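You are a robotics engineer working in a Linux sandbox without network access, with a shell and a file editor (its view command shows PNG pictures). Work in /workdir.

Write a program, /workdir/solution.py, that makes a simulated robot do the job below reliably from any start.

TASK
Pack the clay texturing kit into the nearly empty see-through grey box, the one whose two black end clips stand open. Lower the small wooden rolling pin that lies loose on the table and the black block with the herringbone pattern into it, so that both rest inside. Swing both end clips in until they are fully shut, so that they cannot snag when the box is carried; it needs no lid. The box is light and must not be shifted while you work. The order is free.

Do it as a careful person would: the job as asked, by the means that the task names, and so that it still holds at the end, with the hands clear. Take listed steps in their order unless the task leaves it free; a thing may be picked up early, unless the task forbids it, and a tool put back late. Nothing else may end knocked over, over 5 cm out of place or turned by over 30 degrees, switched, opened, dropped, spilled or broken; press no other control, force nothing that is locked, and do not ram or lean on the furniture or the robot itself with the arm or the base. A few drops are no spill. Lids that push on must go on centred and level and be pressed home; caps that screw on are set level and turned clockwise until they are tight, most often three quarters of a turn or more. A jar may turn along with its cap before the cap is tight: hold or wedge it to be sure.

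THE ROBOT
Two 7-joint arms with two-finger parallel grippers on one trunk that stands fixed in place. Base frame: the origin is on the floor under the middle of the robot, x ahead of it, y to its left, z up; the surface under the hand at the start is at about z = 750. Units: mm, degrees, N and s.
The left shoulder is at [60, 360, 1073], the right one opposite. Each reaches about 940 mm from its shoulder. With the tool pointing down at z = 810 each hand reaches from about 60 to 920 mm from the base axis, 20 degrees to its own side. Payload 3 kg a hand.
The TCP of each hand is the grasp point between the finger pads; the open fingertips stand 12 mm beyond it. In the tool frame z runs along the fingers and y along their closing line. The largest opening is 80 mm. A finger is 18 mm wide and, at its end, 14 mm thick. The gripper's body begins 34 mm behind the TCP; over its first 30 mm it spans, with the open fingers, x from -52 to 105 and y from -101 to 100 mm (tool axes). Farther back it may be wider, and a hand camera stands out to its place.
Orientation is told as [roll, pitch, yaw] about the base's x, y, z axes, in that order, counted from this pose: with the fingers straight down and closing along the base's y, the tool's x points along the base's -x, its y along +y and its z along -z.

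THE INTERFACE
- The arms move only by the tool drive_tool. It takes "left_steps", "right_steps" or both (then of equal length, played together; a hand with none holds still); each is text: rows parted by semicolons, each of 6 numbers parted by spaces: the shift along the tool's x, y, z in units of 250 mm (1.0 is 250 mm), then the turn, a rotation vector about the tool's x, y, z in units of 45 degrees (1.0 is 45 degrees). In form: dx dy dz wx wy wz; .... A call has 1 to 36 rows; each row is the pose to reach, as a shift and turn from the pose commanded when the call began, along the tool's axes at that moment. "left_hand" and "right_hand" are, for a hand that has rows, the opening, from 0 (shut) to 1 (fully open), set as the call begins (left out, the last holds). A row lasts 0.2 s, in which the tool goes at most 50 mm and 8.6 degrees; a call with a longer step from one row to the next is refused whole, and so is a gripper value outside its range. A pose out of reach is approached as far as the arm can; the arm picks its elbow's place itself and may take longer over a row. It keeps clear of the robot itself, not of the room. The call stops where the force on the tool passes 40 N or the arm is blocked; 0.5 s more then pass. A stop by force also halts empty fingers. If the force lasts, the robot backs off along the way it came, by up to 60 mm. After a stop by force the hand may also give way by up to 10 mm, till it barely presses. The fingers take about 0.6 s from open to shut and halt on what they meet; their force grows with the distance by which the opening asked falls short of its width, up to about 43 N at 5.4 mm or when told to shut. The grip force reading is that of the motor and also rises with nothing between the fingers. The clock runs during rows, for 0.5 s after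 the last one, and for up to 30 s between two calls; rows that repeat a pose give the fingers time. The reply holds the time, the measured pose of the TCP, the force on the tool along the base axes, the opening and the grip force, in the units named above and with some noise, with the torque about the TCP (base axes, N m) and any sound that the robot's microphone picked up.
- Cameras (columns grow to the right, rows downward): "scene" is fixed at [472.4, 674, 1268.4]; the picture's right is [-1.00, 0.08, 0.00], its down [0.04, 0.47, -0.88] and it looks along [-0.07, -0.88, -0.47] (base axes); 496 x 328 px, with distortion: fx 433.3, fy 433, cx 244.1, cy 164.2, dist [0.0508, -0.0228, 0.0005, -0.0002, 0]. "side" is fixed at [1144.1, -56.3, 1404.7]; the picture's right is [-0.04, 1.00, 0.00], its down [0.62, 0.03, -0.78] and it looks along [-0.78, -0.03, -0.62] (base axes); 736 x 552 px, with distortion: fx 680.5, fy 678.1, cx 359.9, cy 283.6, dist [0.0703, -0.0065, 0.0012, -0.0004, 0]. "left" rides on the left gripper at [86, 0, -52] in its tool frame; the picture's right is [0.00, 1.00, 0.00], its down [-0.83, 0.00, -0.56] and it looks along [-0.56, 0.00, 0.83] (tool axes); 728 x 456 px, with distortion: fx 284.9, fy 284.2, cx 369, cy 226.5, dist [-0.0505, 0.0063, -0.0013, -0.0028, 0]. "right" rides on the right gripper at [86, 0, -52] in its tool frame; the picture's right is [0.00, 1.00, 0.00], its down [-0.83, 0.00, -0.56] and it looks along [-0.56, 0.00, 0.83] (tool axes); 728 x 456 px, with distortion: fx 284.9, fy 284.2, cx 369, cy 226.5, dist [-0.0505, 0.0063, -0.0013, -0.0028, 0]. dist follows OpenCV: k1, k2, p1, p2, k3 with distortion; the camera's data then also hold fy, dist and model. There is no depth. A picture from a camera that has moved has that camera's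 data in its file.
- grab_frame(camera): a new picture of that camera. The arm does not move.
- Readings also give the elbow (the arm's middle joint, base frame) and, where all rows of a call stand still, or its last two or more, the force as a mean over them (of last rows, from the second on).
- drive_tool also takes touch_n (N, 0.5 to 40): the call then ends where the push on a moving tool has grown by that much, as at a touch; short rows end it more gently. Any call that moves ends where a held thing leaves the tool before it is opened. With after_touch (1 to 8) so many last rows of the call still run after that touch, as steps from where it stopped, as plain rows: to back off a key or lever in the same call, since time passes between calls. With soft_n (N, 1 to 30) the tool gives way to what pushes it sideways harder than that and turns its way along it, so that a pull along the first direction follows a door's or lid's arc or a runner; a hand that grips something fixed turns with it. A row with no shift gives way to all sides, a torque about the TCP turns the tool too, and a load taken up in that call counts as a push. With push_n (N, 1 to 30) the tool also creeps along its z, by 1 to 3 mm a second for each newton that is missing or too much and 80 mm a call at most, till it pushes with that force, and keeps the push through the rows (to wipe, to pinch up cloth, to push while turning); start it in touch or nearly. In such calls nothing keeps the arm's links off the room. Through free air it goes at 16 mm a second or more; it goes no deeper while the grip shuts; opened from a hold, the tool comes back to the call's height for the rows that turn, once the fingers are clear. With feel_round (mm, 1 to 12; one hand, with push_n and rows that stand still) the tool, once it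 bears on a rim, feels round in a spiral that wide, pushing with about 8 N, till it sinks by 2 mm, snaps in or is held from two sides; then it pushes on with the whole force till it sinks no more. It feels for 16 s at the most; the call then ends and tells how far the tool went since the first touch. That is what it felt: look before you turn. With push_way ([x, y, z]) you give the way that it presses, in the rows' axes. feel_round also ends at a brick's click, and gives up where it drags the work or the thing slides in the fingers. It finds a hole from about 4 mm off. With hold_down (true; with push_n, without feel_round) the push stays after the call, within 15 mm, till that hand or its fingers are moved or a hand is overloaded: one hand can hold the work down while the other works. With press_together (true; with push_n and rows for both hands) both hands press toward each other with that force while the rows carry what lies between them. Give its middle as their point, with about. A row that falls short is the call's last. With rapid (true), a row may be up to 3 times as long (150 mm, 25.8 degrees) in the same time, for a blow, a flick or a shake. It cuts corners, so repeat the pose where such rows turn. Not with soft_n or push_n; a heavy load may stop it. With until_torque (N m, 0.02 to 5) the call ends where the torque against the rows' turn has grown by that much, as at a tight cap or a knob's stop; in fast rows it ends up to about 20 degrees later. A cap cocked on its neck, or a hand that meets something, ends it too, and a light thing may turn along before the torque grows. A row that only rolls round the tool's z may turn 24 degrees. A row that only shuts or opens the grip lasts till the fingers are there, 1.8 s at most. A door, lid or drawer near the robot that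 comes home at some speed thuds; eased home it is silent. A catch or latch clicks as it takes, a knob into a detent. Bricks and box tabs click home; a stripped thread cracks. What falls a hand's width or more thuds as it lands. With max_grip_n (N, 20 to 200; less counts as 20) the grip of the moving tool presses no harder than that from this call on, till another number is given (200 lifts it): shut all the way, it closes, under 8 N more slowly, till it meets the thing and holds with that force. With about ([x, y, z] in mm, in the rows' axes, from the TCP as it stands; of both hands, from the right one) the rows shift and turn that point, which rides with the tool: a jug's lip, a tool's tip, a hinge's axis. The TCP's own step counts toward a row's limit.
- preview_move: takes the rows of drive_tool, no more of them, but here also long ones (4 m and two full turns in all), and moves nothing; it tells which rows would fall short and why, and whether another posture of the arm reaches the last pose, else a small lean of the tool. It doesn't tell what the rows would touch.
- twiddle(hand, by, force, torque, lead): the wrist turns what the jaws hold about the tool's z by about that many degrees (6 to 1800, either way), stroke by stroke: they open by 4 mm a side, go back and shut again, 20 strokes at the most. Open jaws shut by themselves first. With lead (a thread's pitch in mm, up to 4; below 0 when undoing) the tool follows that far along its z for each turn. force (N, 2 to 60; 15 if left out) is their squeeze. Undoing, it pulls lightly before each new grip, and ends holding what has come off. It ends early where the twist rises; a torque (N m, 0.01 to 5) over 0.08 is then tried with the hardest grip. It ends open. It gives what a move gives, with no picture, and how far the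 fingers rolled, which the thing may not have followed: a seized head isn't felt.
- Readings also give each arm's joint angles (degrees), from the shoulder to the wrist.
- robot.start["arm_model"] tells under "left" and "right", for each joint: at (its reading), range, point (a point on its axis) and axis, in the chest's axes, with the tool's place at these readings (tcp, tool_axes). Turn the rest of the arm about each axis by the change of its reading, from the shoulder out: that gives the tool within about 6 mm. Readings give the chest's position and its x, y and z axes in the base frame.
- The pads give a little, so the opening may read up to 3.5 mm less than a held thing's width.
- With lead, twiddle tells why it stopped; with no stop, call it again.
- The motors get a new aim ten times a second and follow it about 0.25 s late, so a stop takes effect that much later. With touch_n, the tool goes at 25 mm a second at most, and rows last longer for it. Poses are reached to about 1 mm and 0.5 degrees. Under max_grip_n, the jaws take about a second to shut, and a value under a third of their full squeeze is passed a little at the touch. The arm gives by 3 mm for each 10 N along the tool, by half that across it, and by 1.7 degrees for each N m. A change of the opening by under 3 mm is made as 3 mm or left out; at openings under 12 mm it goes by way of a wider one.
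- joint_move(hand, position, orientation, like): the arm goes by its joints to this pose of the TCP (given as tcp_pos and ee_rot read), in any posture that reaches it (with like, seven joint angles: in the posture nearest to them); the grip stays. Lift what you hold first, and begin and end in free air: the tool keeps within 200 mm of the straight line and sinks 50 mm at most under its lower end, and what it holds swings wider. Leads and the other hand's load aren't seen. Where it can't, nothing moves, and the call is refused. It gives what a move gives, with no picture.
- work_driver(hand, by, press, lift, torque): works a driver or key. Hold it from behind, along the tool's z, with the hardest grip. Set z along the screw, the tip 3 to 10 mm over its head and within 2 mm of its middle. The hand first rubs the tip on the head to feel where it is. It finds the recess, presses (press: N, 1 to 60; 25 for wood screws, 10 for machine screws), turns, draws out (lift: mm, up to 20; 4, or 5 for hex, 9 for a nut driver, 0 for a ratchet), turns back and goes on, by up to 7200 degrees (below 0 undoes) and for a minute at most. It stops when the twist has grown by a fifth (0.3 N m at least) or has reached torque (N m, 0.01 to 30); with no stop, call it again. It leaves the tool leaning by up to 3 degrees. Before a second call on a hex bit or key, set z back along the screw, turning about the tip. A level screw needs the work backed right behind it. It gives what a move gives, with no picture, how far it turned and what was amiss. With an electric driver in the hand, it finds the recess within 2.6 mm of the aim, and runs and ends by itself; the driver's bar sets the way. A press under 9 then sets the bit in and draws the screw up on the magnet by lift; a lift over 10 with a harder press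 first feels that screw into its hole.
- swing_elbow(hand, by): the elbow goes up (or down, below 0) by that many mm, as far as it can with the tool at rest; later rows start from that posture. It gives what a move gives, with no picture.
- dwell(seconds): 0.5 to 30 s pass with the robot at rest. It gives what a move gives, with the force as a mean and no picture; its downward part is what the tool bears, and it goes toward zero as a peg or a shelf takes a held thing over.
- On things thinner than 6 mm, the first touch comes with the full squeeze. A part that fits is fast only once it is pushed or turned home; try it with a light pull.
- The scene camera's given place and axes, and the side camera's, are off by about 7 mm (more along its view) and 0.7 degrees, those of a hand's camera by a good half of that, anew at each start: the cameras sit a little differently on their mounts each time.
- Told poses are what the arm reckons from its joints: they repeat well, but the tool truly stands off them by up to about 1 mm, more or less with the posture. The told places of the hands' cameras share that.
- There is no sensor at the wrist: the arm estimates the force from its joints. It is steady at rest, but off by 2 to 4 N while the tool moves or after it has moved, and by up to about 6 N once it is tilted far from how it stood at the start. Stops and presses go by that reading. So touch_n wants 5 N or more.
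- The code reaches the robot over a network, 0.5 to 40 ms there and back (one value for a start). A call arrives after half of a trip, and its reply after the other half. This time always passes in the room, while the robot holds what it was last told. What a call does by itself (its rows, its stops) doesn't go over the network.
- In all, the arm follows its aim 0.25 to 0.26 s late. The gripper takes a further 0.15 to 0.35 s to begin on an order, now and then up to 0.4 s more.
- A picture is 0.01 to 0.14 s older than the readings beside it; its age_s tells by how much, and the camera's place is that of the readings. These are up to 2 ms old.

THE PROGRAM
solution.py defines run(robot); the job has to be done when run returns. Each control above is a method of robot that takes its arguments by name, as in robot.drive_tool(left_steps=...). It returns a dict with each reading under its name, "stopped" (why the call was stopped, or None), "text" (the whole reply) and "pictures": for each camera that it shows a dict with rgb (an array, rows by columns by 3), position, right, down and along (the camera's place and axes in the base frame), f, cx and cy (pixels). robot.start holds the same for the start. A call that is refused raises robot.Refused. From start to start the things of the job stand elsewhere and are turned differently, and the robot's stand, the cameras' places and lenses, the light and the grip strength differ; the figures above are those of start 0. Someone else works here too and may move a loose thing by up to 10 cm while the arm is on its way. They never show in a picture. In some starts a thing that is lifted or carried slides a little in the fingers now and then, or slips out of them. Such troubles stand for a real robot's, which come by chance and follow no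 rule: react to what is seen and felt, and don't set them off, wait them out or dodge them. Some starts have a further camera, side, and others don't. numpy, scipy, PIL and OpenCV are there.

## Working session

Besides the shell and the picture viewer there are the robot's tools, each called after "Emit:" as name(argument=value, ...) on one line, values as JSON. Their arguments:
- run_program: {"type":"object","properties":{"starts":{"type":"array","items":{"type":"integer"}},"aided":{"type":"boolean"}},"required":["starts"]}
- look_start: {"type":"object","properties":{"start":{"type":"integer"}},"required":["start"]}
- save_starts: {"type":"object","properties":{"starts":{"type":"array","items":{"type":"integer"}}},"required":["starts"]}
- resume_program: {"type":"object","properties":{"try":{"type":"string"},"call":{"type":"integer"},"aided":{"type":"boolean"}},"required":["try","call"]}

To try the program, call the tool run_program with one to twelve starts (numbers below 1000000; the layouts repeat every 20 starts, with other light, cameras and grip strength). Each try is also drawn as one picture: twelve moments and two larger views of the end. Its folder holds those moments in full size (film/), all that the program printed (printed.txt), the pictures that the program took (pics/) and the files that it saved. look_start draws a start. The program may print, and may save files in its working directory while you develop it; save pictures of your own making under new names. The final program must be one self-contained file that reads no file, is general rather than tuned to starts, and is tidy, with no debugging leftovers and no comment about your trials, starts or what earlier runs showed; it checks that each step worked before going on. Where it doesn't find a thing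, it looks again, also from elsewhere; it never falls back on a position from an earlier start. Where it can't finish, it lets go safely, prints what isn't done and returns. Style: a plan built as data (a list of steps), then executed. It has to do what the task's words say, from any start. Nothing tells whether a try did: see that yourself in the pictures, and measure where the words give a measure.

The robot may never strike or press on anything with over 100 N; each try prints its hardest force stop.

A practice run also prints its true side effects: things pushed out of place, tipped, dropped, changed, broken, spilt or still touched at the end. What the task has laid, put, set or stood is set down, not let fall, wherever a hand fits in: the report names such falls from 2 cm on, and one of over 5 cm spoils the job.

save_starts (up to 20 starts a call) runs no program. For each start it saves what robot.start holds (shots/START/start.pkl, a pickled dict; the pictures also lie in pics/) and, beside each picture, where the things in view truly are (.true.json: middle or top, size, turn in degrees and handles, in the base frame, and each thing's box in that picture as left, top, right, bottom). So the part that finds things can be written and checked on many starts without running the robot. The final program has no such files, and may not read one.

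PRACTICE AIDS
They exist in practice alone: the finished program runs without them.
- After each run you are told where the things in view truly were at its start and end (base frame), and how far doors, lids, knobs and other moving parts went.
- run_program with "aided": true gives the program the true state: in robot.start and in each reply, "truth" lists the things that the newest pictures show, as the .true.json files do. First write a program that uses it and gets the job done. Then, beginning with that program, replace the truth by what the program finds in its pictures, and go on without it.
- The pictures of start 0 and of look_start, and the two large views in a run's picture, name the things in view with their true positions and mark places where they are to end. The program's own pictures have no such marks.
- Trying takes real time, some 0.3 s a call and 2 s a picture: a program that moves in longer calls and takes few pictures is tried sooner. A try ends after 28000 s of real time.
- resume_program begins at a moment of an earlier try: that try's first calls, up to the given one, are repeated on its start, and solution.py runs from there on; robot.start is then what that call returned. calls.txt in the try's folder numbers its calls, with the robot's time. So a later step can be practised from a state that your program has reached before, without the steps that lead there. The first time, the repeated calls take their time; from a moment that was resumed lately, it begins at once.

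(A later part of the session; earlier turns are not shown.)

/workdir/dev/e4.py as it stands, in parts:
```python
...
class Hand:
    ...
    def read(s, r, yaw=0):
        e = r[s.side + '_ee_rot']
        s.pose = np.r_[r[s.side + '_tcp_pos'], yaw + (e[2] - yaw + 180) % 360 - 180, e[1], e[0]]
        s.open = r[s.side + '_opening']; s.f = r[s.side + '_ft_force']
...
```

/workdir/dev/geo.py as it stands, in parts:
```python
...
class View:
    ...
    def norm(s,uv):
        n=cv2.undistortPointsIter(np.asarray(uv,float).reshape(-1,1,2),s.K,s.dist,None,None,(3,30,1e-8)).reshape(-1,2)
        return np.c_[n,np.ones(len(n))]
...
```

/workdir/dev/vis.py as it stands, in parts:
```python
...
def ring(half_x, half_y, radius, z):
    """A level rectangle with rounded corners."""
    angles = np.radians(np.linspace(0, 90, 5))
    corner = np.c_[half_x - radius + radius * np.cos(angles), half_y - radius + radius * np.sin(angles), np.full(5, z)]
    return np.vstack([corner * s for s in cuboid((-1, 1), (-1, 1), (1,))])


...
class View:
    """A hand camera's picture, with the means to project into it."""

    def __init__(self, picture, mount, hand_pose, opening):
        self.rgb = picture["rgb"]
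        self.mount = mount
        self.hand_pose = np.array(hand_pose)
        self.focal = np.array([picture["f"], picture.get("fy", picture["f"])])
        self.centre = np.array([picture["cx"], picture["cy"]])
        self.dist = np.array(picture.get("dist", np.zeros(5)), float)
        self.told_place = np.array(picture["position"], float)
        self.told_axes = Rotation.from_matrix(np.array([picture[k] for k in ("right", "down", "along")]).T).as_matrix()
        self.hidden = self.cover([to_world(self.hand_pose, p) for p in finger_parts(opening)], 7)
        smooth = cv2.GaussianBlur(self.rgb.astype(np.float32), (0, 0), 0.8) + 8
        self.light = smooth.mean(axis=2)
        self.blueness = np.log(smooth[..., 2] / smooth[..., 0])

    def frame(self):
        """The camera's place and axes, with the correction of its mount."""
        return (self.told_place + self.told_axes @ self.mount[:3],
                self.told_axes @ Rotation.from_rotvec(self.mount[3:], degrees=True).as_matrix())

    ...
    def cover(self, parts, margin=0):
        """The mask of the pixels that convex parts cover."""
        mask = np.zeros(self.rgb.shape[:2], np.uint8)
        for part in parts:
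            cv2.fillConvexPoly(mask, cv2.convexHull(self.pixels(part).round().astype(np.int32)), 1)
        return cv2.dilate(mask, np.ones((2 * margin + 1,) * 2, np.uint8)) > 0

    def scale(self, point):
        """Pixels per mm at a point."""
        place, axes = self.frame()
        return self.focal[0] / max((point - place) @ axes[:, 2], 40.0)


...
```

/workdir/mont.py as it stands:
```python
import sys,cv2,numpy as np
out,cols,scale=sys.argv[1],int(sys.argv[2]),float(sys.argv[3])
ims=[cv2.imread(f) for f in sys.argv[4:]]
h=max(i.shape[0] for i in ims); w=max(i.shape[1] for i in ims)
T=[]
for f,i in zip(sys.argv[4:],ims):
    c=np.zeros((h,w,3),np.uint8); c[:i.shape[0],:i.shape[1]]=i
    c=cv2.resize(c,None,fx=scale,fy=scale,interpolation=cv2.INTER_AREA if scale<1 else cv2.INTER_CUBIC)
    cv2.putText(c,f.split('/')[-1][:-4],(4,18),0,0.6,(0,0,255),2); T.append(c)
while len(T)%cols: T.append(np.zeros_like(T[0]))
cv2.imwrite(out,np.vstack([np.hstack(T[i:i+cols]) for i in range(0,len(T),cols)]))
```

View /workdir/pics/m2.png

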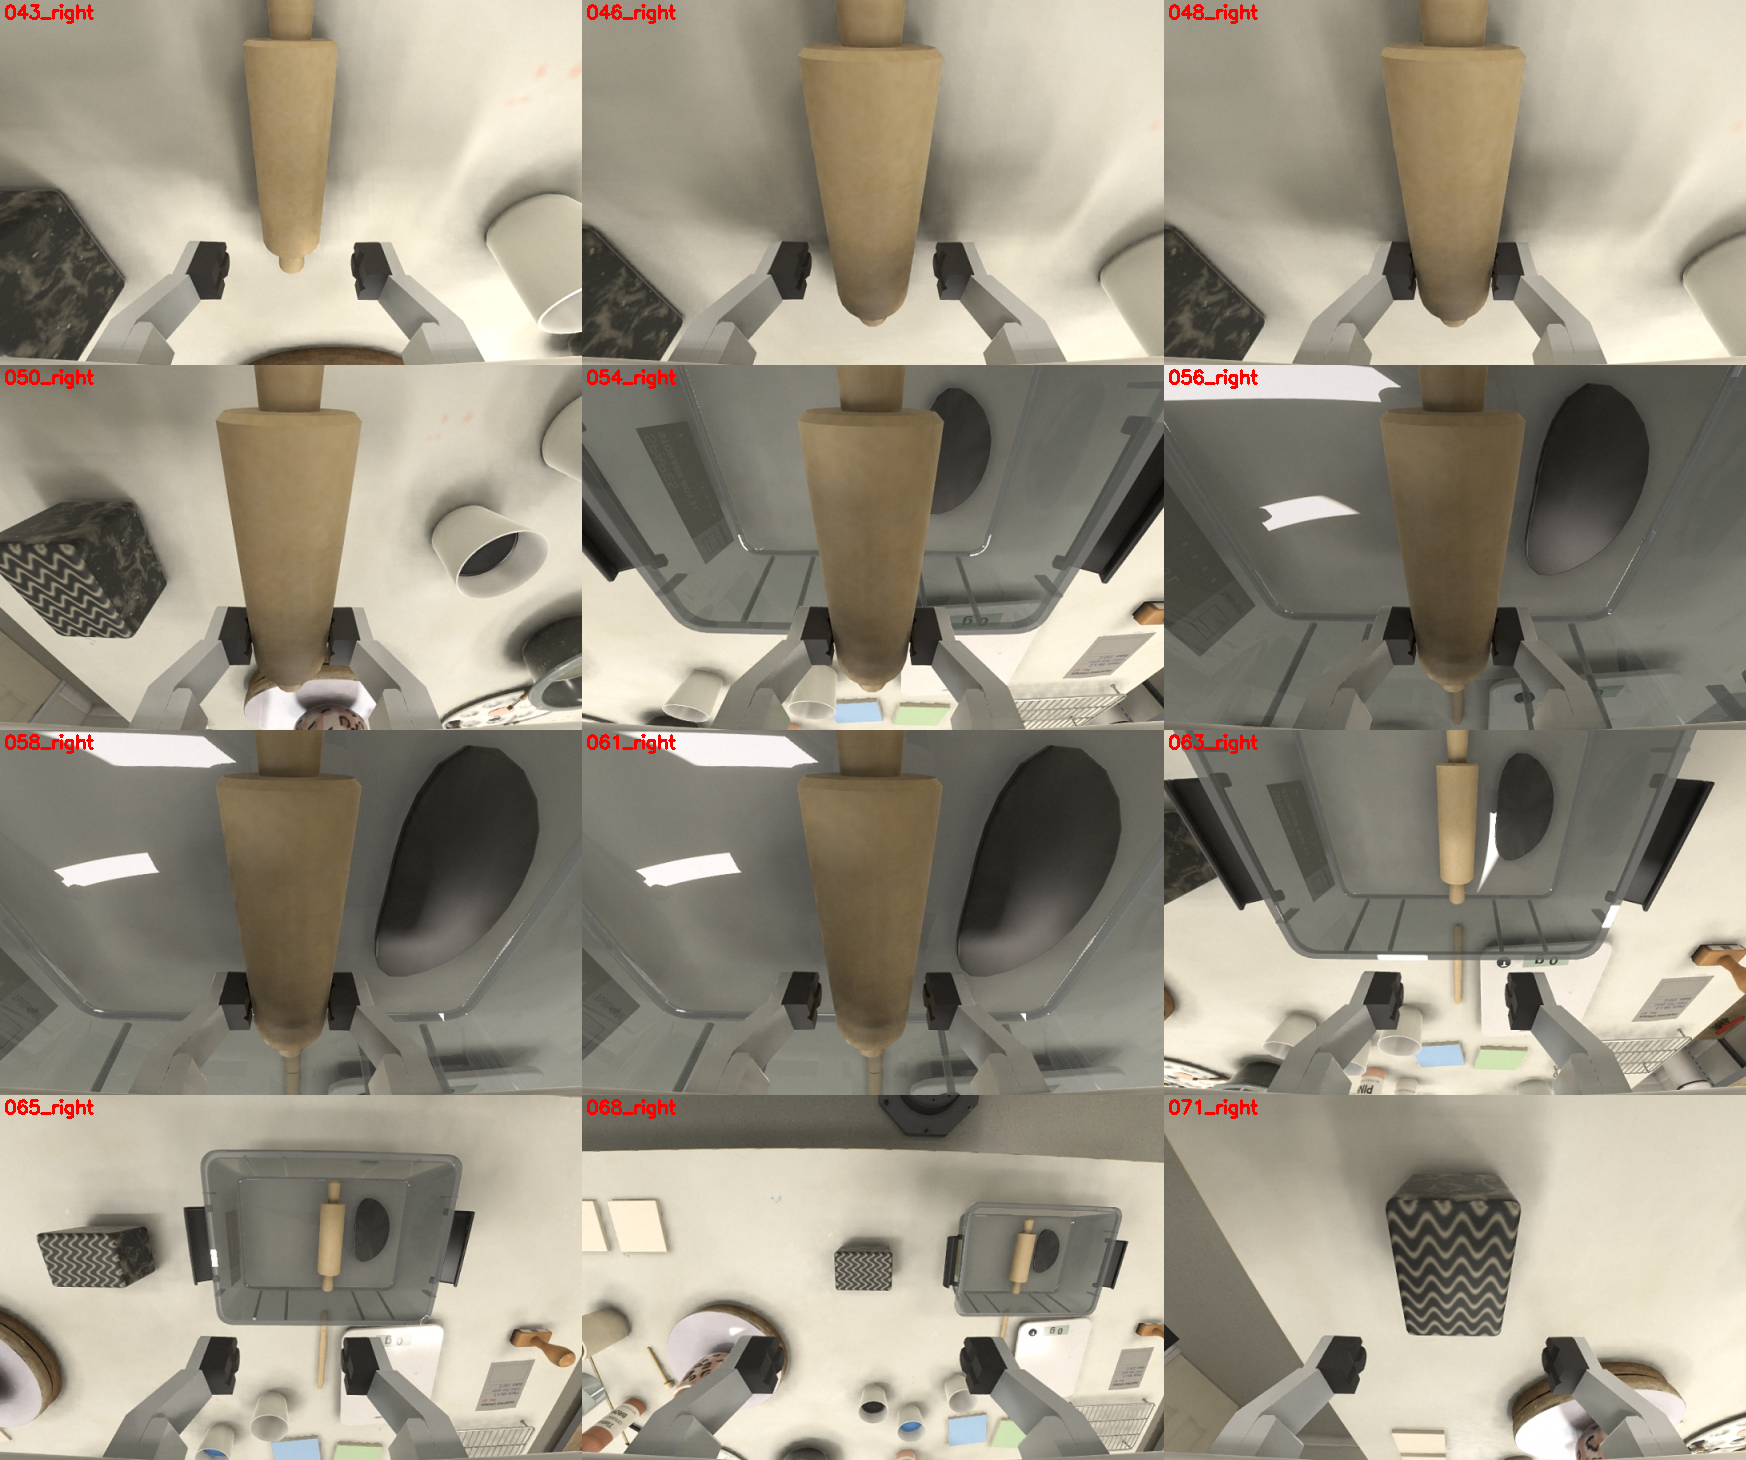

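```bash
cd /workdir; python mont.py pics/m2.png 4 0.62 $(ls runs/005_start1/pics/*.png | grep -v 000_ | sed -n '25,44p'); head -c 1500 runs/005_start1/calls.txt
```

```text
1 1.4 s drive_tool
2 1.4 s grab_frame
3 2.8 s drive_tool
4 2.8 s grab_frame
5 4.9 s drive_tool
6 5.0 s preview_move
7 7.5 s drive_tool
8 7.5 s grab_frame
9 7.6 s preview_move
10 10.5 s drive_tool
11 10.6 s grab_frame
12 10.6 s preview_move
13 13.8 s drive_tool
14 13.8 s grab_frame
15 13.9 s preview_move
16 17.2 s drive_tool
17 17.2 s grab_frame
18 23.0 s drive_tool
19 23.0 s preview_move
20 26.0 s drive_tool
21 26.0 s grab_frame
22 26.1 s preview_move
23 29.0 s drive_tool
24 29.1 s grab_frame
25 29.1 s preview_move
26 32.2 s drive_tool
27 32.3 s grab_frame
28 32.3 s preview_move
29 35.7 s drive_tool
30 35.7 s grab_frame
31 41.0 s drive_tool
32 41.1 s grab_frame
33 41.1 s preview_move
34 44.7 s drive_tool
35 44.7 s grab_frame
36 45.9 s drive_tool
37 45.9 s grab_frame
38 47.9 s drive_tool
39 47.9 s grab_frame
40 50.1 s drive_tool
41 50.1 s grab_frame
42 51.9 s drive_tool
43 51.9 s grab_frame
44 52.0 s preview_move
45 55.1 s drive_tool
46 55.1 s grab_frame
47 57.1 s drive_tool
48 57.1 s grab_frame
49 59.8 s drive_tool
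50 59.9 s grab_frame
51 61.6 s drive_tool
52 61.6 s grab_frame
53 64.0 s drive_tool
54 64.0 s grab_frame
55 65.4 s drive_tool
56 65.4 s grab_frame
57 67.5 s drive_tool
58 67.6 s grab_frame
59 67.6 s preview_move
60 71.2 s drive_tool
61 71.2 s grab_frame
62 72.3 s drive_tool
63 72.3 s grab_frame
64 74.3 s drive_tool
65 74.3 s grab_frame
66 76.3 s drive_tool
67 76.3 s grab_frame
68 78.1 s drive_tool
69 78.1 s grab_frame
70 78.2 s preview_move
71 81.3 s drive_tool
72 
```

View /workdir/pics/m2.png

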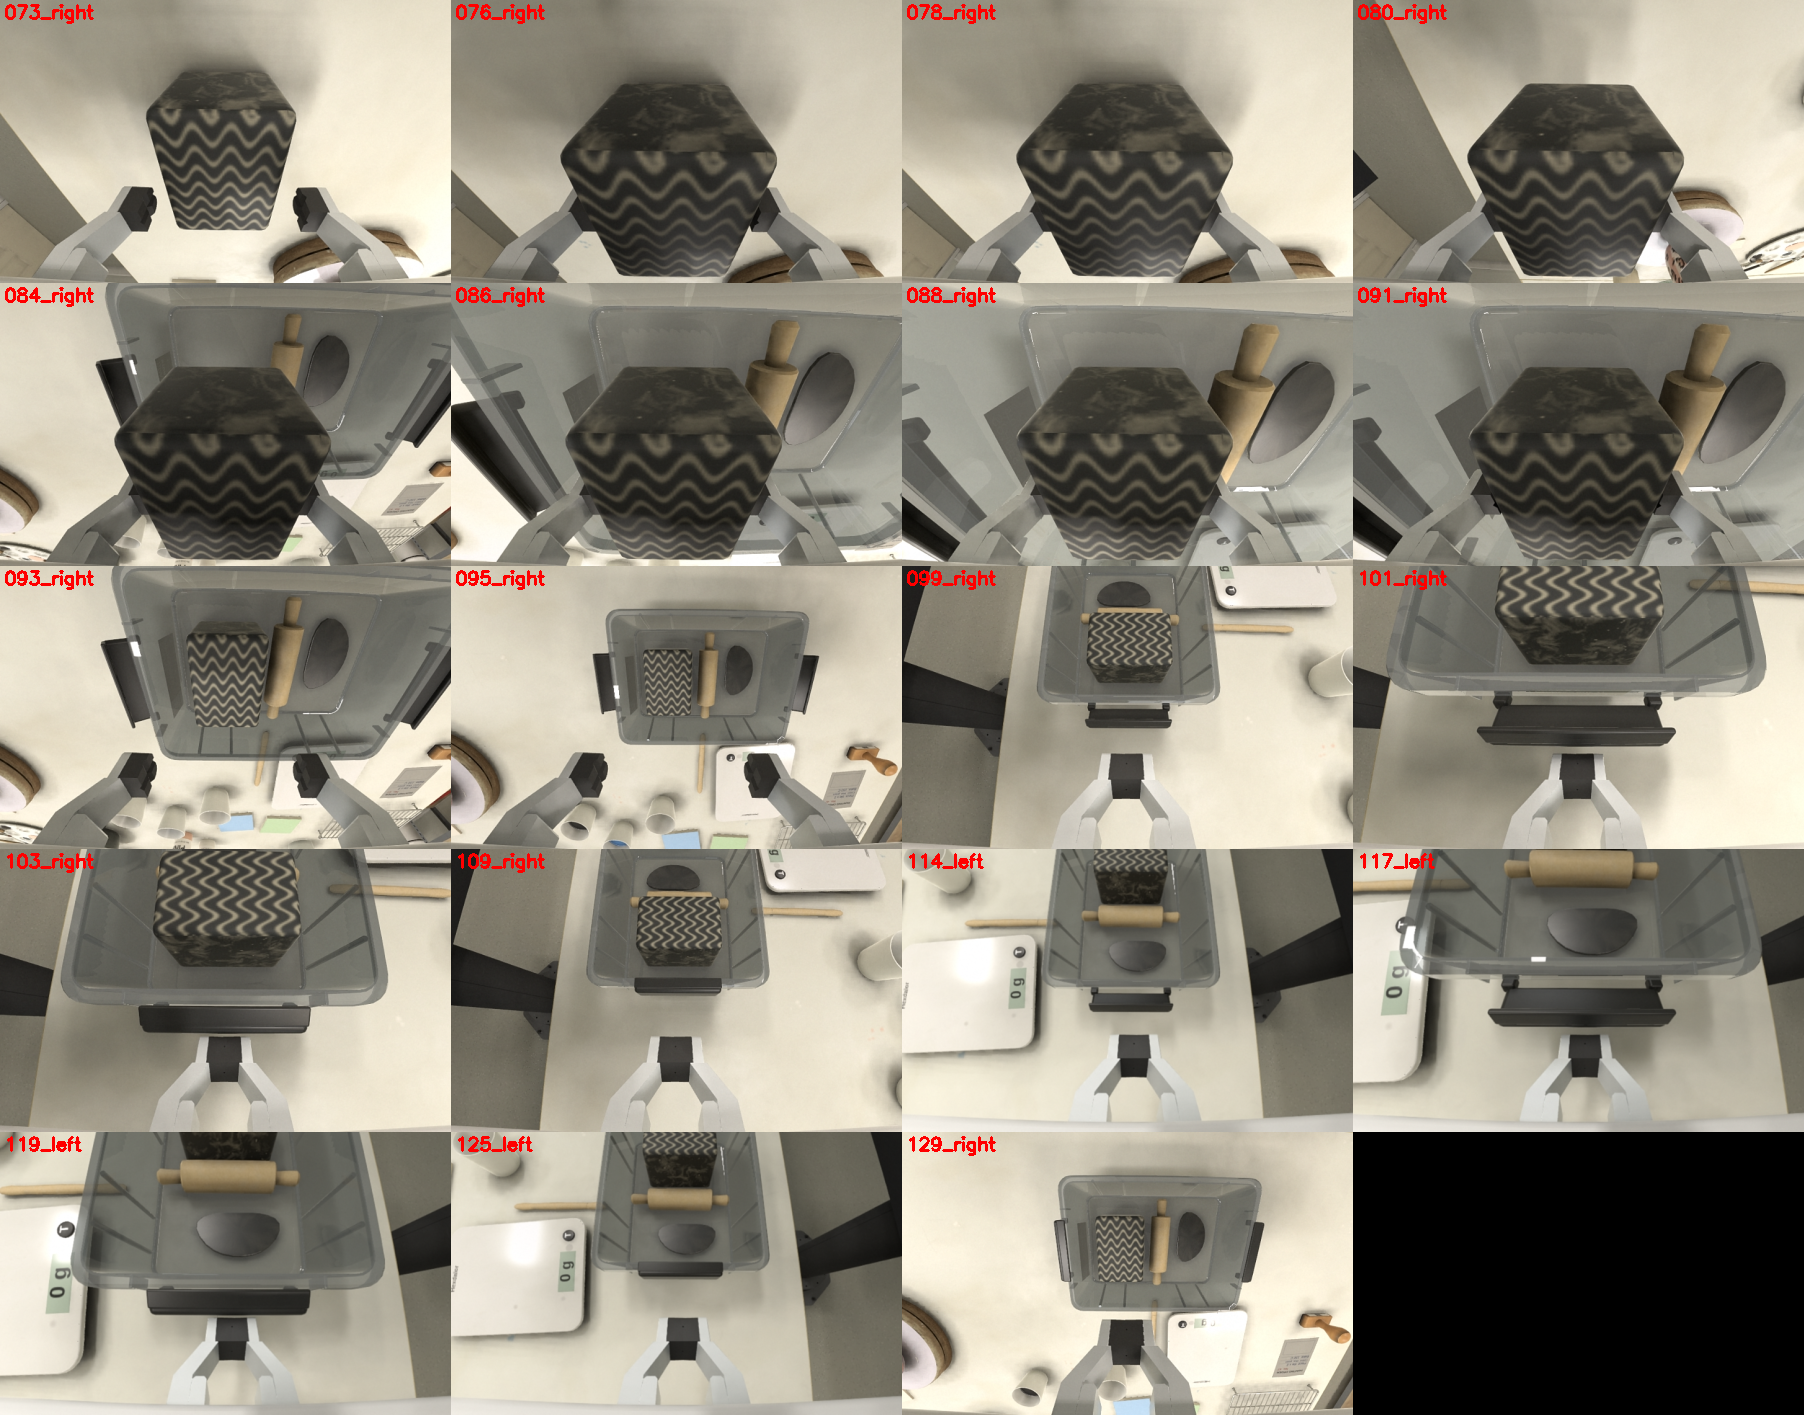

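```bash
cd /workdir/dev && cat > p1.py <<'E'
"""Packs the rolling pin and the pattern block into the open box and shuts the box's end clips.

Things are found by laying their known shapes over the hand cameras' pictures.
A pose is [x, y, z, yaw, pitch, roll] in the base frame (mm, degrees); a thing's long side is its x.
"""
import itertools
import math
from dataclasses import dataclass, replace

import cv2
import numpy as np
from scipy.spatial.transform import Rotation

# ---------------------------------------------------------------- geometry


def make_pose(place, yaw=0.0, pitch=0.0, roll=0.0):
    return np.r_[place, yaw, pitch, roll].astype(float)


def turn(pose):
    return Rotation.from_euler("ZYX", pose[3:], degrees=True).as_matrix()


def to_world(pose, points):
    return np.asarray(points, float) @ turn(pose).T + pose[:3]


def to_local(pose, points):
    return (np.asarray(points, float) - pose[:3]) @ turn(pose)


def shifted(pose, change):
    """The pose moved along its own axes, with its angles changed."""
    return np.r_[to_world(pose, change[:3]), pose[3:] + change[3:]]


def at_height(pose, z):
    return np.r_[pose[:2], z, pose[3:]]


def wrapped(angle, period=360):
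    return (angle + period / 2) % period - period / 2


def grid(xs, ys, zs):
    return np.array(list(itertools.product(xs, ys, zs)), float)


def rounded_cuboid(size, radius):
    ways = grid((0, 1), (0, 1), (0, 1))[1:]
    corner = np.array(size) / 2 - radius + radius * ways / np.linalg.norm(ways, axis=1)[:, None]
    return np.vstack([corner * signs for signs in grid((-1, 1), (-1, 1), (-1, 1))])


def lathed(*profile):
    """A round part along x, through the given (x, radius) pairs."""
    angles = np.radians(np.arange(0, 360, 15))
    return np.array([(x, r * math.cos(a), r * math.sin(a)) for x, r in profile for a in angles])


def ring(half_x, half_y, radius, z):
    """A level rectangle with rounded corners."""
    angles = np.radians(np.linspace(0, 90, 5))
    corner = np.c_[half_x + radius * (np.cos(angles) - 1), half_y + radius * (np.sin(angles) - 1), np.full(5, z)]
    return np.vstack([corner * signs for signs in grid((-1, 1), (-1, 1), (1,))])


# ---------------------------------------------------------------- the things' shapes


@dataclass(frozen=True, eq=False)
class Shape:
    name: str
    size: tuple     # length, width and height
    parts: list     # convex point sets about the middle, which make the outline
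    covers: list    # further parts, behind which the outline is not looked for
    slices: list    # level cuts for the coarse search: half length, half width, z
    channel: str    # the image in which the thing is darker than its ground
    contrast: float


def block_shape(length, width, height):
    cuts = [(length / 2, width / 2, z) for z in (height / 2, -height / 2)]
    return Shape("block", (length, width, height), [rounded_cuboid((length, width, height), 3.5)], [], cuts, "solid", 0.15)


BLOCK = block_shape(100, 70, 72)
BLOCK_ON_END = block_shape(72, 70, 100)
ROLLER = Shape("rolling pin", (150, 32, 32),
               [lathed((-48, 14), (-46, 16), (46, 16), (48, 14))]
               + [lathed((48 * end, 8), (73 * end, 8), (75 * end, 6)) for end in (-1, 1)],
               [], [(48, 16, 0)], "blueness", 0.06)
BOX = Shape("box", (270, 198, 82),
            [np.vstack([ring(132.4, 96.4, 15, 41), ring(135.2, 99.4, 17.6, 38.2), ring(134.3, 98.5, 17.6, 29)])],
            [np.vstack([ring(114, 80, 10, -41), ring(124, 88, 10, 25)])]
            + [grid((128 * end, 163 * end), (-48, 48), (15, 50)) for end in (-1, 1)],
            [(135, 99, 39), (114, 80, -40)], "light", 0.06)


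def finger_parts(opening):
    """Convex parts of the two fingers, in the hand's frame (z up, the camera toward -x)."""
    def cut(side, inner, outer, z, half=9):
        return grid((-half, half), side * (opening / 2 + np.array([inner, outer])), (z,))
    return [np.vstack([cut(side, *c) for c in cuts]) for side in (-1, 1)
            for cuts in ([(0, 16, -12), (0, 16, 7)], [(5, 16, 5), (10, 28, 22, 11), (0, 28, 40, 11)])]


# ---------------------------------------------------------------- seeing


class View:
    """A hand camera's picture, with the means to project into it."""

    def __init__(self, picture, mount, hand_pose, opening):
        self.mount = mount
        self.focal = np.array([picture["f"], picture.get("fy", picture["f"])])
        self.centre = np.array([picture["cx"], picture["cy"]])
        self.dist = np.array(picture.get("dist", np.zeros(5)), float)
        self.told_place = np.array(picture["position"], float)
        self.told_axes = Rotation.from_matrix(np.array([picture[k] for k in ("right", "down", "along")]).T).as_matrix()
        smooth = cv2.GaussianBlur(picture["rgb"].astype(np.float32), (0, 0), 0.8) + 8
        self.light = smooth.mean(axis=2)
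        self.blueness = smooth[..., 2] / smooth[..., 0]
        self.hidden = np.zeros(self.light.shape, bool)
        self.hide(hand_pose, finger_parts(opening) + [grid((-27, 30), (-100, 100), (34, 36))])

    def frame(self):
        """The camera's place and axes, with the correction of its mount."""
        return (self.told_place + self.told_axes @ self.mount[:3],
                self.told_axes @ Rotation.from_rotvec(self.mount[3:], degrees=True).as_matrix())

    def flat(self, points):
        """Points as an ideal camera of unit focal length sees them."""
        place, axes = self.frame()
        local = (points - place) @ axes
        return local[..., :2] / np.maximum(local[..., 2:], 5.0)

    def pixels(self, points):
        x, y = np.moveaxis(np.clip(self.flat(points), -6, 6), -1, 0)
        k1, k2, p1, p2, k3 = self.dist
        rr = np.minimum(x * x + y * y, 3.0)
        gain = 1 + rr * (k1 + rr * (k2 + rr * k3))
        bent = np.stack([x * gain + 2 * p1 * x * y + p2 * (rr + 2 * x * x),
                         y * gain + 2 * p2 * x * y + p1 * (rr + 2 * y * y)], axis=-1)
        return bent * self.focal + self.centre

    def scale(self, point):
        """Pixels per mm at a point."""
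        return self.focal[0] / max(np.linalg.norm(point - self.frame()[0]), 60.0)

    def hide(self, pose, parts):
        """Rules out the pixels that these parts cover."""
        mask = np.zeros(self.light.shape, np.uint8)
        for part in parts:
            cv2.fillConvexPoly(mask, cv2.convexHull(self.pixels(to_world(pose, part)).round().astype(np.int32)), 1)
        self.hidden |= cv2.dilate(mask, np.ones((15, 15), np.uint8)) > 0

    def image(self, channel, near):
        """One channel, unknown where hidden; "solid" is the light without the block's pale stripes."""
        if channel == "solid":
            width = 2 * int(3 * self.scale(near)) + 3
            image = cv2.morphologyEx(self.light, cv2.MORPH_OPEN, cv2.getStructuringElement(cv2.MORPH_ELLIPSE, (width, width)))
        else:
            image = getattr(self, channel)
        return np.where(self.hidden, np.float32("nan"), image)


def sample(image, pixels):
    pixels = pixels.astype(np.float32)
    return cv2.remap(image, pixels[..., 0], pixels[..., 1], cv2.INTER_LINEAR, borderValue=math.nan)


def outline(view, shape, pose):
    """Spots on the shape's silhouette and the silhouette's way at each, in the shape's frame."""
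    flats = [view.flat(to_world(pose, part)).astype(np.float32) for part in shape.parts + shape.covers]
    hulls = [cv2.convexHull(flat, returnPoints=False).ravel() for flat in flats]
    spots, ways = [], []
    for k, (part, flat, hull) in enumerate(zip(shape.parts, flats, hulls)):
        a, b = hull, np.roll(hull, -1)
        run = np.r_[0, np.cumsum(np.linalg.norm(flat[b] - flat[a], axis=1))] * view.focal[0]
        at = np.linspace(0, run[-1], int(np.clip(run[-1] / 4, 8, 400)), endpoint=False)
        edge = np.searchsorted(run, at, "right") - 1
        way = (part[b] - part[a])[edge]
        spot = part[a][edge] + way * ((at - run[edge]) / np.diff(run)[edge])[:, None]
        seen = view.flat(to_world(pose, spot))
        free = np.ones(len(spot), bool)
        for other in set(range(len(flats))) - {k}:
            border = flats[other][hulls[other]]
            free &= [cv2.pointPolygonTest(border, tuple(p), True) * view.focal[0] < -1.5 for p in seen.tolist()]
        spots.append(spot[free])
        ways.append(way[free])
    return np.vstack(spots), np.vstack(ways)


@dataclass
class Edges:
    spots: np.ndarray    # where on the shape an edge was found
    normals: np.ndarray
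    targets: np.ndarray  # where in the picture
    looked: int          # how many spots were in sight
    total: int

    def misses(self, view, pose):
        return ((view.pixels(to_world(pose, self.spots)) - self.targets) * self.normals).sum(axis=1)


def find_edges(view, image, shape, pose, reach):
    """Looks across the silhouette, reach pixels to each side, for the step from the thing to its ground."""
    spots, ways = outline(view, shape, pose)
    if not len(spots):
        return Edges(spots, np.zeros((0, 2)), np.zeros((0, 2)), 0, 1)
    at = view.pixels(to_world(pose, spots))
    along = view.pixels(to_world(pose, spots + 0.02 * ways)) - at
    normals = np.c_[along[:, 1], -along[:, 0]] / (np.linalg.norm(along, axis=1)[:, None] + 1e-9)
    offsets = np.arange(-round(reach) - 2, round(reach) + 2.1, 0.5)
    profile = sample(image, at[:, None] + normals[:, None] * offsets[:, None])
    rise, level, offsets = profile[:, 6:] - profile[:, :-6], profile[:, 6:] + profile[:, :-6], offsets[3:-3]
    in_sight = np.isfinite(rise[:, np.abs(offsets) <= 2.5]).all(axis=1)
    rise, rows = np.nan_to_num(rise), np.arange(len(spots))
    best = 1 + np.argmax((rise * (1 - 0.4 * (offsets / reach) ** 2))[:, 1:-1], axis=1)
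    before, top, after = (rise[rows, best + k] for k in (-1, 0, 1))
    offset = offsets[best] + 0.25 * np.clip((after - before) / np.maximum(2 * top - before - after, 1e-6), -1, 1)
    good = in_sight & (top > shape.contrast * np.nan_to_num(level[rows, best], nan=1e6))
    return Edges(spots[good], normals[good], (at + normals * offset[:, None])[good], in_sight.sum(), len(spots))


@dataclass
class Sighting:
    shape: Shape
    pose: np.ndarray
    match: float  # the share of the outline in sight that lies on an edge, in the worst view
    share: float  # the share of the outline that is in sight

    def good(self, share=0.5):
        return self.match > 0.6 and self.share > share


LEVEL = (30, 30, 0.01, 15, 0.01, 0.01)
MOUNT_SPREAD = (4, 4, 6, 0.4, 0.4, 0.4)


def fit(shape, guess, views, spread=LEVEL, reach=8, calibrate=False):
    """Moves the shape (and, to calibrate, the cameras' mounts) till its outline lies on the pictures' edges.

    spread is how far each of the pose's numbers may be off, reach how far off the outline may be (mm).
    """
    change = np.zeros(6)
    mounts = list({id(view.mount): view.mount for view in views}.values()) if calibrate else []
    unknowns = [change] + mounts
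    stiffness = np.r_[spread, MOUNT_SPREAD * len(mounts)] ** -2.0
    images = [view.image(shape.channel, guess[:3]) for view in views]

    def misses():
        pose = shifted(guess, change)
        return np.concatenate([found.misses(view, pose) for view, found in zip(views, edges)])

    for shrink in (1, 1, 0.7, 0.5, 0.3, 0.2, 0):
        reaches = [max(3.0, reach * shrink * view.scale(guess[:3])) for view in views]
        edges = [find_edges(view, image, shape, shifted(guess, change), r) for view, image, r in zip(views, images, reaches)]
        tolerance = np.repeat(reaches, [len(found.spots) for found in edges]) / 3
        now, slopes = misses(), []
        for numbers, k in itertools.product(unknowns, range(6)):
            numbers[k] += 0.01
            slopes.append((misses() - now) / 0.01)
            numbers[k] -= 0.01
        slopes, step = np.array(slopes), np.zeros(len(stiffness))
        for _ in range(6):
            weighted = slopes * 0.1 / (tolerance ** 2 + (now + step @ slopes) ** 2)
            step = -np.linalg.solve(weighted @ slopes.T + np.diag(stiffness), weighted @ now + stiffness * np.concatenate(unknowns))
        for numbers, part in zip(unknowns, step.reshape(-1, 6)):
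            numbers += part
    pose = shifted(guess, change)
    match = min(np.sum(np.abs(found.misses(view, pose)) < max(1.5, view.scale(pose[:3]))) / max(found.looked, 1)
                for view, found in zip(views, edges))
    return Sighting(shape, pose, match, np.mean([found.looked / found.total for found in edges]))


def rough_places(view, shape, z, count=5, cell=4.0):
    """Poses at height z where the picture is darker within the shape's cuts than beside all their sides."""
    middle = view.frame()[0]
    xs, ys = (middle[k] + np.arange(-600, 600, cell) for k in (0, 1))
    image = np.log(view.image(shape.channel, np.r_[middle[:2], z]))
    plans = [sample(image, view.pixels(np.stack(np.broadcast_arrays(xs[:, None], ys, z + cut[2]), axis=-1))) for cut in shape.slices]
    span = np.arange(-1, 1.001, 1 / math.ceil((math.hypot(*shape.size[:2]) / 2 + 20) / cell))
    u, v = np.meshgrid(*[np.arange(len(span)) * cell - cell * (len(span) // 2)] * 2, indexing="ij")

    def mean(plan, area):
        kernel = area.astype(np.float32) / area.sum()
        known = cv2.filter2D(np.isfinite(plan).astype(np.float32), -1, kernel, borderType=cv2.BORDER_CONSTANT)
        return cv2.filter2D(np.nan_to_num(plan), -1, kernel) / np.where(known > 0.4, known, np.nan)

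    yaws, scores = np.arange(0, 180, 10), []
    for yaw in np.radians(yaws):
        x, y = u * math.cos(yaw) + v * math.sin(yaw), v * math.cos(yaw) - u * math.sin(yaw)
        inside, beside = [], []
        for plan, (half_x, half_y, _) in zip(plans, shape.slices):
            inside.append(mean(plan, (abs(x) < half_x) & (abs(y) < half_y)))
            beside.append([mean(plan, (abs(end * a - half_a - 8) < 6) & (abs(b) < half_b))
                           for a, half_a, b, half_b in ((x, half_x, y, half_y), (y, half_y, x, half_x)) for end in (-1, 1)])
        steps = np.nan_to_num(np.fmax.reduce(beside) - np.max(inside, axis=0))
        scores.append(np.sqrt(np.maximum(steps, 0)).sum(axis=0))
    score, best_yaw = np.max(scores, axis=0), yaws[np.argmax(scores, axis=0)]
    places = []
    for _ in range(count):
        i, j = np.unravel_index(np.argmax(score), score.shape)
        places.append(make_pose((xs[i], ys[j], z), best_yaw[i, j]))
        score[np.hypot(xs[:, None] - xs[i], ys - ys[j]) < 30] = 0
    return places
E
cat > data.py <<'E'
import glob,json,pickle,cv2,numpy as np
from p1 import *
np.set_printoptions(suppress=True,precision=2,linewidth=200)
def load(run):
    L=pickle.load(open(run+'/log.pkl','rb'))
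    fs=[f for f in sorted(glob.glob(run+'/pics/*.png')) if '/000_' not in f]
    assert len(fs)==len(L),(len(fs),len(L))
    mounts={'left':np.zeros(6),'right':np.zeros(6)}
    for f,e in zip(fs,L):
        p=json.load(open(f[:-3]+'json')); p['rgb']=cv2.imread(f)[:,:,::-1].copy()
        e['view']=View(p,mounts[e['side']],e['pose'],e['open']); e['file']=f; e['rgb']=p['rgb']
    return L,mounts
NAME={'box':'spares box','block':'black pattern block','rolling pin':'thick wooden roller'}
def true(e,shape):
    t=e['truth'].get(NAME[shape.name])
    if t is None: return None
    return make_pose(t['centre'],t['yaw']+(90 if t['size'][1]>t['size'][0] else 0))
def err(p,t): 
    d=p-t; d[3]=wrapped(d[3],180); return d
def draw(e,items):
    im=e['rgb'][:,:,::-1].copy(); im[e['view'].hidden]=im[e['view'].hidden]*0.6
    for shape,pose in items:
        for q in e['view'].pixels(to_world(pose,outline(e['view'],shape,pose)[0])): cv2.circle(im,tuple(q.round().astype(int).tolist()),1,(0,0,255),-1)
    return im
def sheet(ims,cols=3,s=.8,out='/workdir/pics/m.png'):
    ims=[cv2.resize(i,None,fx=s,fy=s,interpolation=cv2.INTER_AREA) for i in ims]
    while len(ims)%cols: ims.append(ims[0]*0)
    cv2.imwrite(out,np.vstack([np.hstack(ims[i:i+cols]) for i in range(0,len(ims),cols)]))
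RUNS=sorted(glob.glob('/workdir/runs/005_*'))
E
cat > t3.py <<'E'
from data import *
import time
for r in RUNS:
    L,m=load(r); print(r)
    for e in L[:2]:
        for sh in (BOX,BLOCK,ROLLER):
            t=true(e,sh); t0=time.time()
            if t is None: print('  not seen',sh.name); continue
            C=rough_places(e['view'],sh,750+sh.size[2]/2); t1=time.time()
            F=[fit(sh,c,[e['view']],(30,30,8,15,.01,.01),reach=14) for c in C]
            print('  ',e['side'],sh.name,'%.1fs %.1fs'%(t1-t0,time.time()-t1),err(C[0],t)[[0,1,3]],'|',' '.join('%d:%.2f/%.2f'%(np.linalg.norm(f.pose[:3]-t[:3]),f.match,f.share) for f in F))
E
python t3.py
```

```text
/workdir/runs/005_start1
   right box 1.0s 0.0s [ -7.9 250.8  50. ] | 251:0.08/0.34 256:0.15/0.38 822:0.29/0.41 809:0.13/0.42 841:0.17/0.72
   right block 1.5s 0.0s [ 56.1 582.8 -50. ] | 589:0.14/0.92 625:0.09/0.69 657:0.00/0.69 586:0.04/0.69 592:0.03/0.90
   right rolling pin 0.8s 0.0s [ -69.9 -332.2  -30. ] | 351:0.32/0.69 290:0.22/0.47 355:0.43/0.80 8:1.00/1.00 551:0.30/0.80
   left box 1.0s 0.1s [  -3.2 -355.5  -50. ] | 358:0.25/0.34 351:0.44/0.46 391:0.05/0.33 417:0.03/0.51 362:0.00/0.13
   left block 1.5s 0.0s [ 60.8 -87.5  50. ] | 113:0.13/0.83 317:0.00/0.66 88:0.05/0.71 278:0.00/1.00 247:0.06/1.00
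   left rolling pin 0.9s 0.0s [-29.2 589.5  20. ] | 591:0.14/0.49 12:0.97/0.84 18:0.55/1.00 591:0.12/0.80 67:0.43/0.53
/workdir/runs/005_start16
   right box 1.0s 0.1s [ 225.6 -764.5  -50. ] | 804:0.30/0.38 799:0.18/0.50 843:0.19/0.45 356:0.18/0.31 379:0.21/0.39
   right block 1.5s 0.0s [ 489.6 -496.5   60. ] | 695:0.06/0.78 561:0.00/0.89 685:0.05/0.88 531:0.02/0.71 812:0.00/0.72
   right rolling pin 0.9s 0.0s [-24.4 592.5   0. ] | 592:0.61/0.73 564:0.44/0.88 270:0.31/1.00 1:1.00/1.00 547:0.20/1.00
   left box 1.1s 0.1s [ 413.2 -305.7   50. ] | 515:0.13/0.47 357:0.40/0.42 386:0.00/0.41 407:0.00/0.48 429:0.00/0.56
   left block 1.5s 0.0s [493.2 -37.7 -50. ] | 493:0.22/0.69 271:0.00/0.89 395:0.10/1.00 209:0.02/0.70 314:0.01/0.99
   left rolling pin 0.9s 0.0s [-20.8 607.3   0. ] | 623:0.33/1.00 629:0.15/1.00 5:1.00/1.00 567:0.29/1.00 7:1.00/1.00
/workdir/runs/005_start18
   right box 1.0s 0.1s [ 49.7 351.   50. ] | 355:0.16/0.46 356:0.28/0.34 723:0.07/0.68 340:0.19/0.65 736:0.10/0.67
   right block 1.5s 0.0s [ 61.7 683.  -50. ] | 685:0.00/0.89 542:0.05/0.68 737:0.00/0.69 452:0.00/0.90 683:0.00/0.70
   right rolling pin 0.9s 0.0s [-20.3 640.    0. ] | 647:0.28/1.00 626:0.30/1.00 345:0.45/0.93 584:0.15/1.00 631:0.07/1.00
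   left box 1.0s 0.0s [ -15.3 -256.8  -50. ] | 257:0.00/0.35 257:0.00/0.39 347:0.02/0.57 317:0.31/0.61 259:0.03/0.51
   left block 1.4s 0.0s [ -3.3  11.2 -60. ] | 20:0.26/0.79 316:0.02/0.68 19:0.23/0.74 293:0.02/0.89 55:0.04/1.00
   left rolling pin 0.9s 0.0s [ -1.3 604.2 -60. ] | 596:0.34/1.00 585:0.21/1.00 617:0.32/1.00 645:0.31/0.80 2:0.95/1.00
/workdir/runs/005_start2
   right box 1.0s 0.1s [ 34.7 303.2  50. ] | 307:0.08/0.35 313:0.28/0.40 786:0.29/0.64 320:0.25/0.60 767:0.04/0.34
   right block 1.5s 0.0s [ 342.7 -496.8  -50. ] | 617:0.16/0.66 510:0.00/0.89 635:0.00/0.70 727:0.04/0.73 567:0.12/1.00
   right rolling pin 0.8s 0.0s [-19.3 592.2   0. ] | 596:0.35/1.00 286:0.45/0.67 333:0.33/1.00 6:1.00/1.00 593:0.10/1.00
   left box 1.0s 0.0s [  35.7 -304.8  -50. ] | 306:0.00/0.35 375:0.00/0.50 312:0.00/0.39 353:0.14/0.68 305:0.00/0.13
   left block 1.5s 0.0s [ 11.7 -36.8 -50. ] | 27:0.17/0.72 337:0.00/0.69 29:0.13/0.68 106:0.00/0.89 47:0.24/0.72
   left rolling pin 0.9s 0.1s [  5.7 628.2 -90. ] | 628:0.26/0.66 596:0.28/0.91 630:0.12/0.87 9:1.00/1.00 24:0.49/1.00
/workdir/runs/005_start4
   right box 1.1s 0.1s [ 205.3 -815.   -50. ] | 839:0.44/0.38 911:0.17/0.38 383:0.03/0.55 340:0.03/0.51 322:0.12/0.34
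   right block 1.5s 0.0s [ 489.3 -547.   -50. ] | 716:0.11/0.69 607:0.03/0.90 780:0.00/0.67 637:0.00/0.89 624:0.00/0.93
   right rolling pin 0.9s 0.0s [ 231.3 -654.   -90. ] | 705:0.12/1.00 691:0.11/1.00 5:1.00/1.00 270:0.27/1.00 292:0.30/1.00
   left box 1.0s 0.0s [ 273.7 -354.9  -50. ] | 448:0.00/0.53 490:0.24/0.59 478:0.05/0.58 430:0.03/0.45 417:0.08/0.36
   left block 1.5s 0.0s [485.7 -86.9  60. ] | 493:0.00/0.73 387:0.00/1.00 340:0.00/1.00 310:0.00/1.00 282:0.03/0.96
   left rolling pin 0.9s 0.0s [-24.3 598.1   0. ] | 592:0.27/1.00 619:0.20/1.00 8:0.94/1.00 624:0.12/1.00 6:0.94/1.00
/workdir/runs/005_start8
   right box 1.0s 0.0s [  77.9 -915.   -50. ] | 914:0.46/0.39 904:0.46/0.38 160:0.00/0.34 930:0.22/0.55 321:0.07/0.53
   right block 1.5s 0.0s [365.9 485.   50. ] | 607:0.00/0.69 735:0.00/0.67 498:0.00/0.89 486:0.02/0.72 676:0.09/1.00
   right rolling pin 0.9s 0.0s [  27.9 -754.   -90. ] | 743:0.21/1.00 5:1.00/0.84 314:0.36/1.00 20:0.65/0.77 339:0.30/1.00
   left box 1.0s 0.1s [  39.  -455.5  -50. ] | 443:0.66/0.39 499:0.13/0.63 461:0.00/0.39 486:0.12/0.62 473:0.32/0.57
   left block 1.5s 0.0s [ 343.  -187.5  -50. ] | 394:0.02/0.66 188:0.00/0.62 187:0.00/0.68 206:0.11/0.71 363:0.00/1.00
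   left rolling pin 0.8s 0.0s [  1.  637.5 -50. ] | 638:0.28/1.00 618:0.31/0.82 288:0.18/1.00 680:0.23/0.81 275:0.38/1.00
```

```bash
cd /workdir/dev && python - <<'E'
s=open('p1.py').read()
s=s.replace('''        kernel = area.astype(np.float32) / area.sum()
        known = cv2.filter2D(np.isfinite(plan).astype(np.float32), -1, kernel, borderType=cv2.BORDER_CONSTANT)
        return cv2.filter2D(np.nan_to_num(plan), -1, kernel) / np.where(known > 0.4, known, np.nan)
''','''        total, known = (cv2.filter2D(layer.astype(np.float32), -1, area / area.sum())
                        for layer in (np.nan_to_num(plan), np.isfinite(plan)))
        return total / np.where(known > 0.4, known, np.nan)
''')
s=s.replace('''    span = np.arange(-1, 1.001, 1 / math.ceil((math.hypot(*shape.size[:2]) / 2 + 20) / cell))
    u, v = np.meshgrid(*[np.arange(len(span)) * cell - cell * (len(span) // 2)] * 2, indexing="ij")
''','''    cells = math.ceil((math.hypot(*shape.size[:2]) / 2 + 20) / cell)
    u, v = np.mgrid[-cells:cells + 1, -cells:cells + 1] * cell
''')
open('p1.py','w').write(s)
E
python t3.py
```

```text
/workdir/runs/005_start1
   right box 1.1s 0.1s [-3.9 18.8  0. ] | 6:0.88/1.00 54:0.18/1.00 70:0.29/1.00 57:0.17/0.92 66:0.16/0.96
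   right block 1.5s 0.0s [-15.9  -1.2   0. ] | 8:0.74/1.00 27:0.24/1.00 258:0.05/0.69 29:0.39/1.00 190:0.31/1.00
   right rolling pin 0.9s 0.0s [ -69.9 -332.2  -30. ] | 351:0.32/0.69 355:0.43/0.80 277:0.18/0.56 8:1.00/1.00 551:0.30/0.80
   left box 1.1s 0.1s [ 20.8 -51.5 -90. ] | 60:0.36/0.92 95:0.48/1.00 388:0.00/0.15 337:0.18/0.42 182:0.19/1.00
   left block 1.5s 0.0s [-19.2  72.5   0. ] | 63:0.32/1.00 8:0.77/1.00 146:0.16/1.00 175:0.27/1.00 136:0.06/0.69
   left rolling pin 0.9s 0.0s [-29.2 589.5  20. ] | 591:0.14/0.49 12:0.97/0.84 18:0.55/1.00 591:0.12/0.80 67:0.43/0.53
/workdir/runs/005_start16
   right box 1.1s 0.1s [ 5.6 19.5  0. ] | 15:0.92/1.00 72:0.31/1.00 620:0.26/0.71 12:0.39/0.70 618:0.10/0.83
   right block 1.5s 0.0s [-2.4  3.5  0. ] | 7:0.82/1.00 301:0.12/1.00 473:0.32/1.00 357:0.26/1.00 188:0.36/1.00
   right rolling pin 0.9s 0.1s [-24.4 584.5   0. ] | 584:0.55/0.78 270:0.31/1.00 1:1.00/1.00 547:0.20/1.00 276:0.35/1.00
   left box 1.1s 0.1s [   9.2 -137.7   10. ] | 124:0.36/0.52 278:0.00/0.10 183:0.13/0.48 103:0.19/0.77 141:0.12/0.77
   left block 1.5s 0.0s [-2.8 58.3 40. ] | 55:0.07/0.77 36:0.28/0.62 91:0.09/1.00 398:0.29/1.00 72:0.35/0.82
   left rolling pin 0.9s 0.1s [-20.8 607.3   0. ] | 623:0.33/1.00 629:0.15/1.00 5:1.00/1.00 567:0.29/1.00 7:1.00/1.00
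/workdir/runs/005_start18
   right box 1.0s 0.1s [ 1.7 27.   0. ] | 35:0.63/0.86 53:0.22/0.76 70:0.30/0.98 55:0.36/0.62 66:0.37/0.72
   right block 1.5s 0.0s [-14.3  15.  -50. ] | 17:0.24/1.00 177:0.33/1.00 5:0.19/1.00 293:0.32/0.73 414:0.16/0.63
   right rolling pin 0.9s 0.0s [-20.3 612.  -20. ] | 623:0.38/1.00 345:0.45/0.93 561:0.29/1.00 332:0.45/0.85 641:0.44/1.00
   left box 1.1s 0.1s [   0.7 -104.8    0. ] | 85:0.51/0.96 131:0.23/0.96 131:0.41/0.92 161:0.27/0.87 254:0.04/0.34
   left block 1.5s 0.0s [-15.3  75.2 -90. ] | 64:0.29/1.00 49:0.35/0.95 101:0.12/1.00 166:0.29/1.00 15:0.44/0.73
   left rolling pin 0.9s 0.0s [ -1.3 604.2 -60. ] | 596:0.34/1.00 585:0.21/1.00 617:0.32/1.00 645:0.31/0.80 2:0.95/1.00
/workdir/runs/005_start2
   right box 1.0s 0.1s [ 14.7  63.2 -90. ] | 70:0.29/0.94 335:0.68/0.47 71:0.29/1.00 52:0.19/0.82 564:0.16/0.61
   right block 1.5s 0.0s [-1.3 11.2  0. ] | 8:0.62/1.00 296:0.43/0.73 191:0.32/1.00 306:0.15/0.91 15:0.37/1.00
   right rolling pin 0.9s 0.1s [-19.3 592.2   0. ] | 596:0.35/1.00 286:0.45/0.67 333:0.33/1.00 6:1.00/1.00 546:0.25/1.00
   left box 1.1s 0.1s [   7.7 -108.8    0. ] | 80:0.51/1.00 310:0.19/0.20 100:0.44/1.00 296:0.69/0.47 264:0.09/0.42
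   left block 1.5s 0.0s [-8.3 83.2 80. ] | 88:0.12/1.00 46:0.34/1.00 120:0.18/1.00 535:0.37/0.65 24:0.17/0.72
   left rolling pin 0.9s 0.0s [  5.7 628.2 -90. ] | 628:0.26/0.66 596:0.28/0.91 630:0.12/0.87 9:1.00/1.00 24:0.49/1.00
/workdir/runs/005_start4
   right box 1.1s 0.1s [ 249.3 -555.    50. ] | 613:0.28/0.69 639:0.14/0.72 669:0.14/0.81 635:0.23/1.00 631:0.06/0.76
   right block 1.5s 0.0s [-6.7  5.   0. ] | 6:0.88/1.00 305:0.13/1.00 453:0.25/1.00 350:0.26/1.00 334:0.09/1.00
   right rolling pin 0.9s 0.1s [ 231.3 -654.   -90. ] | 705:0.12/1.00 691:0.11/1.00 5:1.00/1.00 270:0.27/1.00 292:0.30/1.00
   left box 1.1s 0.1s [  9.7 -10.9   0. ] | 10:1.00/0.88 52:0.29/0.66 81:0.50/1.00 10:1.00/0.88 262:0.09/0.33
   left block 1.6s 0.0s [ 1.7 77.1  0. ] | 79:0.29/1.00 8:0.70/0.81 101:0.08/1.00 413:0.36/1.00 58:0.47/1.00
   left rolling pin 0.9s 0.1s [-24.3 598.1   0. ] | 592:0.27/1.00 619:0.20/1.00 8:0.94/1.00 624:0.12/1.00 6:0.94/1.00
/workdir/runs/005_start8
   right box 1.1s 0.1s [13.9 61.  60. ] | 58:0.17/0.76 87:0.57/0.68 66:0.25/0.64 5:0.85/0.92 109:0.25/0.48
   right block 1.6s 0.0s [-6.1  1.   0. ] | 6:0.59/1.00 242:0.33/0.72 16:0.38/1.00 233:0.03/0.85 24:0.38/1.00
   right rolling pin 0.9s 0.1s [323.9  46.  -90. ] | 331:0.13/0.50 5:1.00/0.84 314:0.36/1.00 20:0.65/0.77 339:0.30/1.00
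   left box 1.1s 0.1s [ 199.  -515.5   70. ] | 552:0.00/0.16 524:0.27/0.20 586:0.24/0.53 526:0.18/0.20 548:0.50/0.16
   left block 1.5s 0.0s [ 211.  -219.5  -90. ] | 296:0.21/1.00 9:0.79/1.00 48:0.17/1.00 76:0.32/1.00 172:0.32/1.00
   left rolling pin 0.9s 0.1s [  1.  637.5 -50. ] | 638:0.28/1.00 618:0.31/0.82 680:0.23/0.81 286:0.62/1.00 293:0.31/1.00
```

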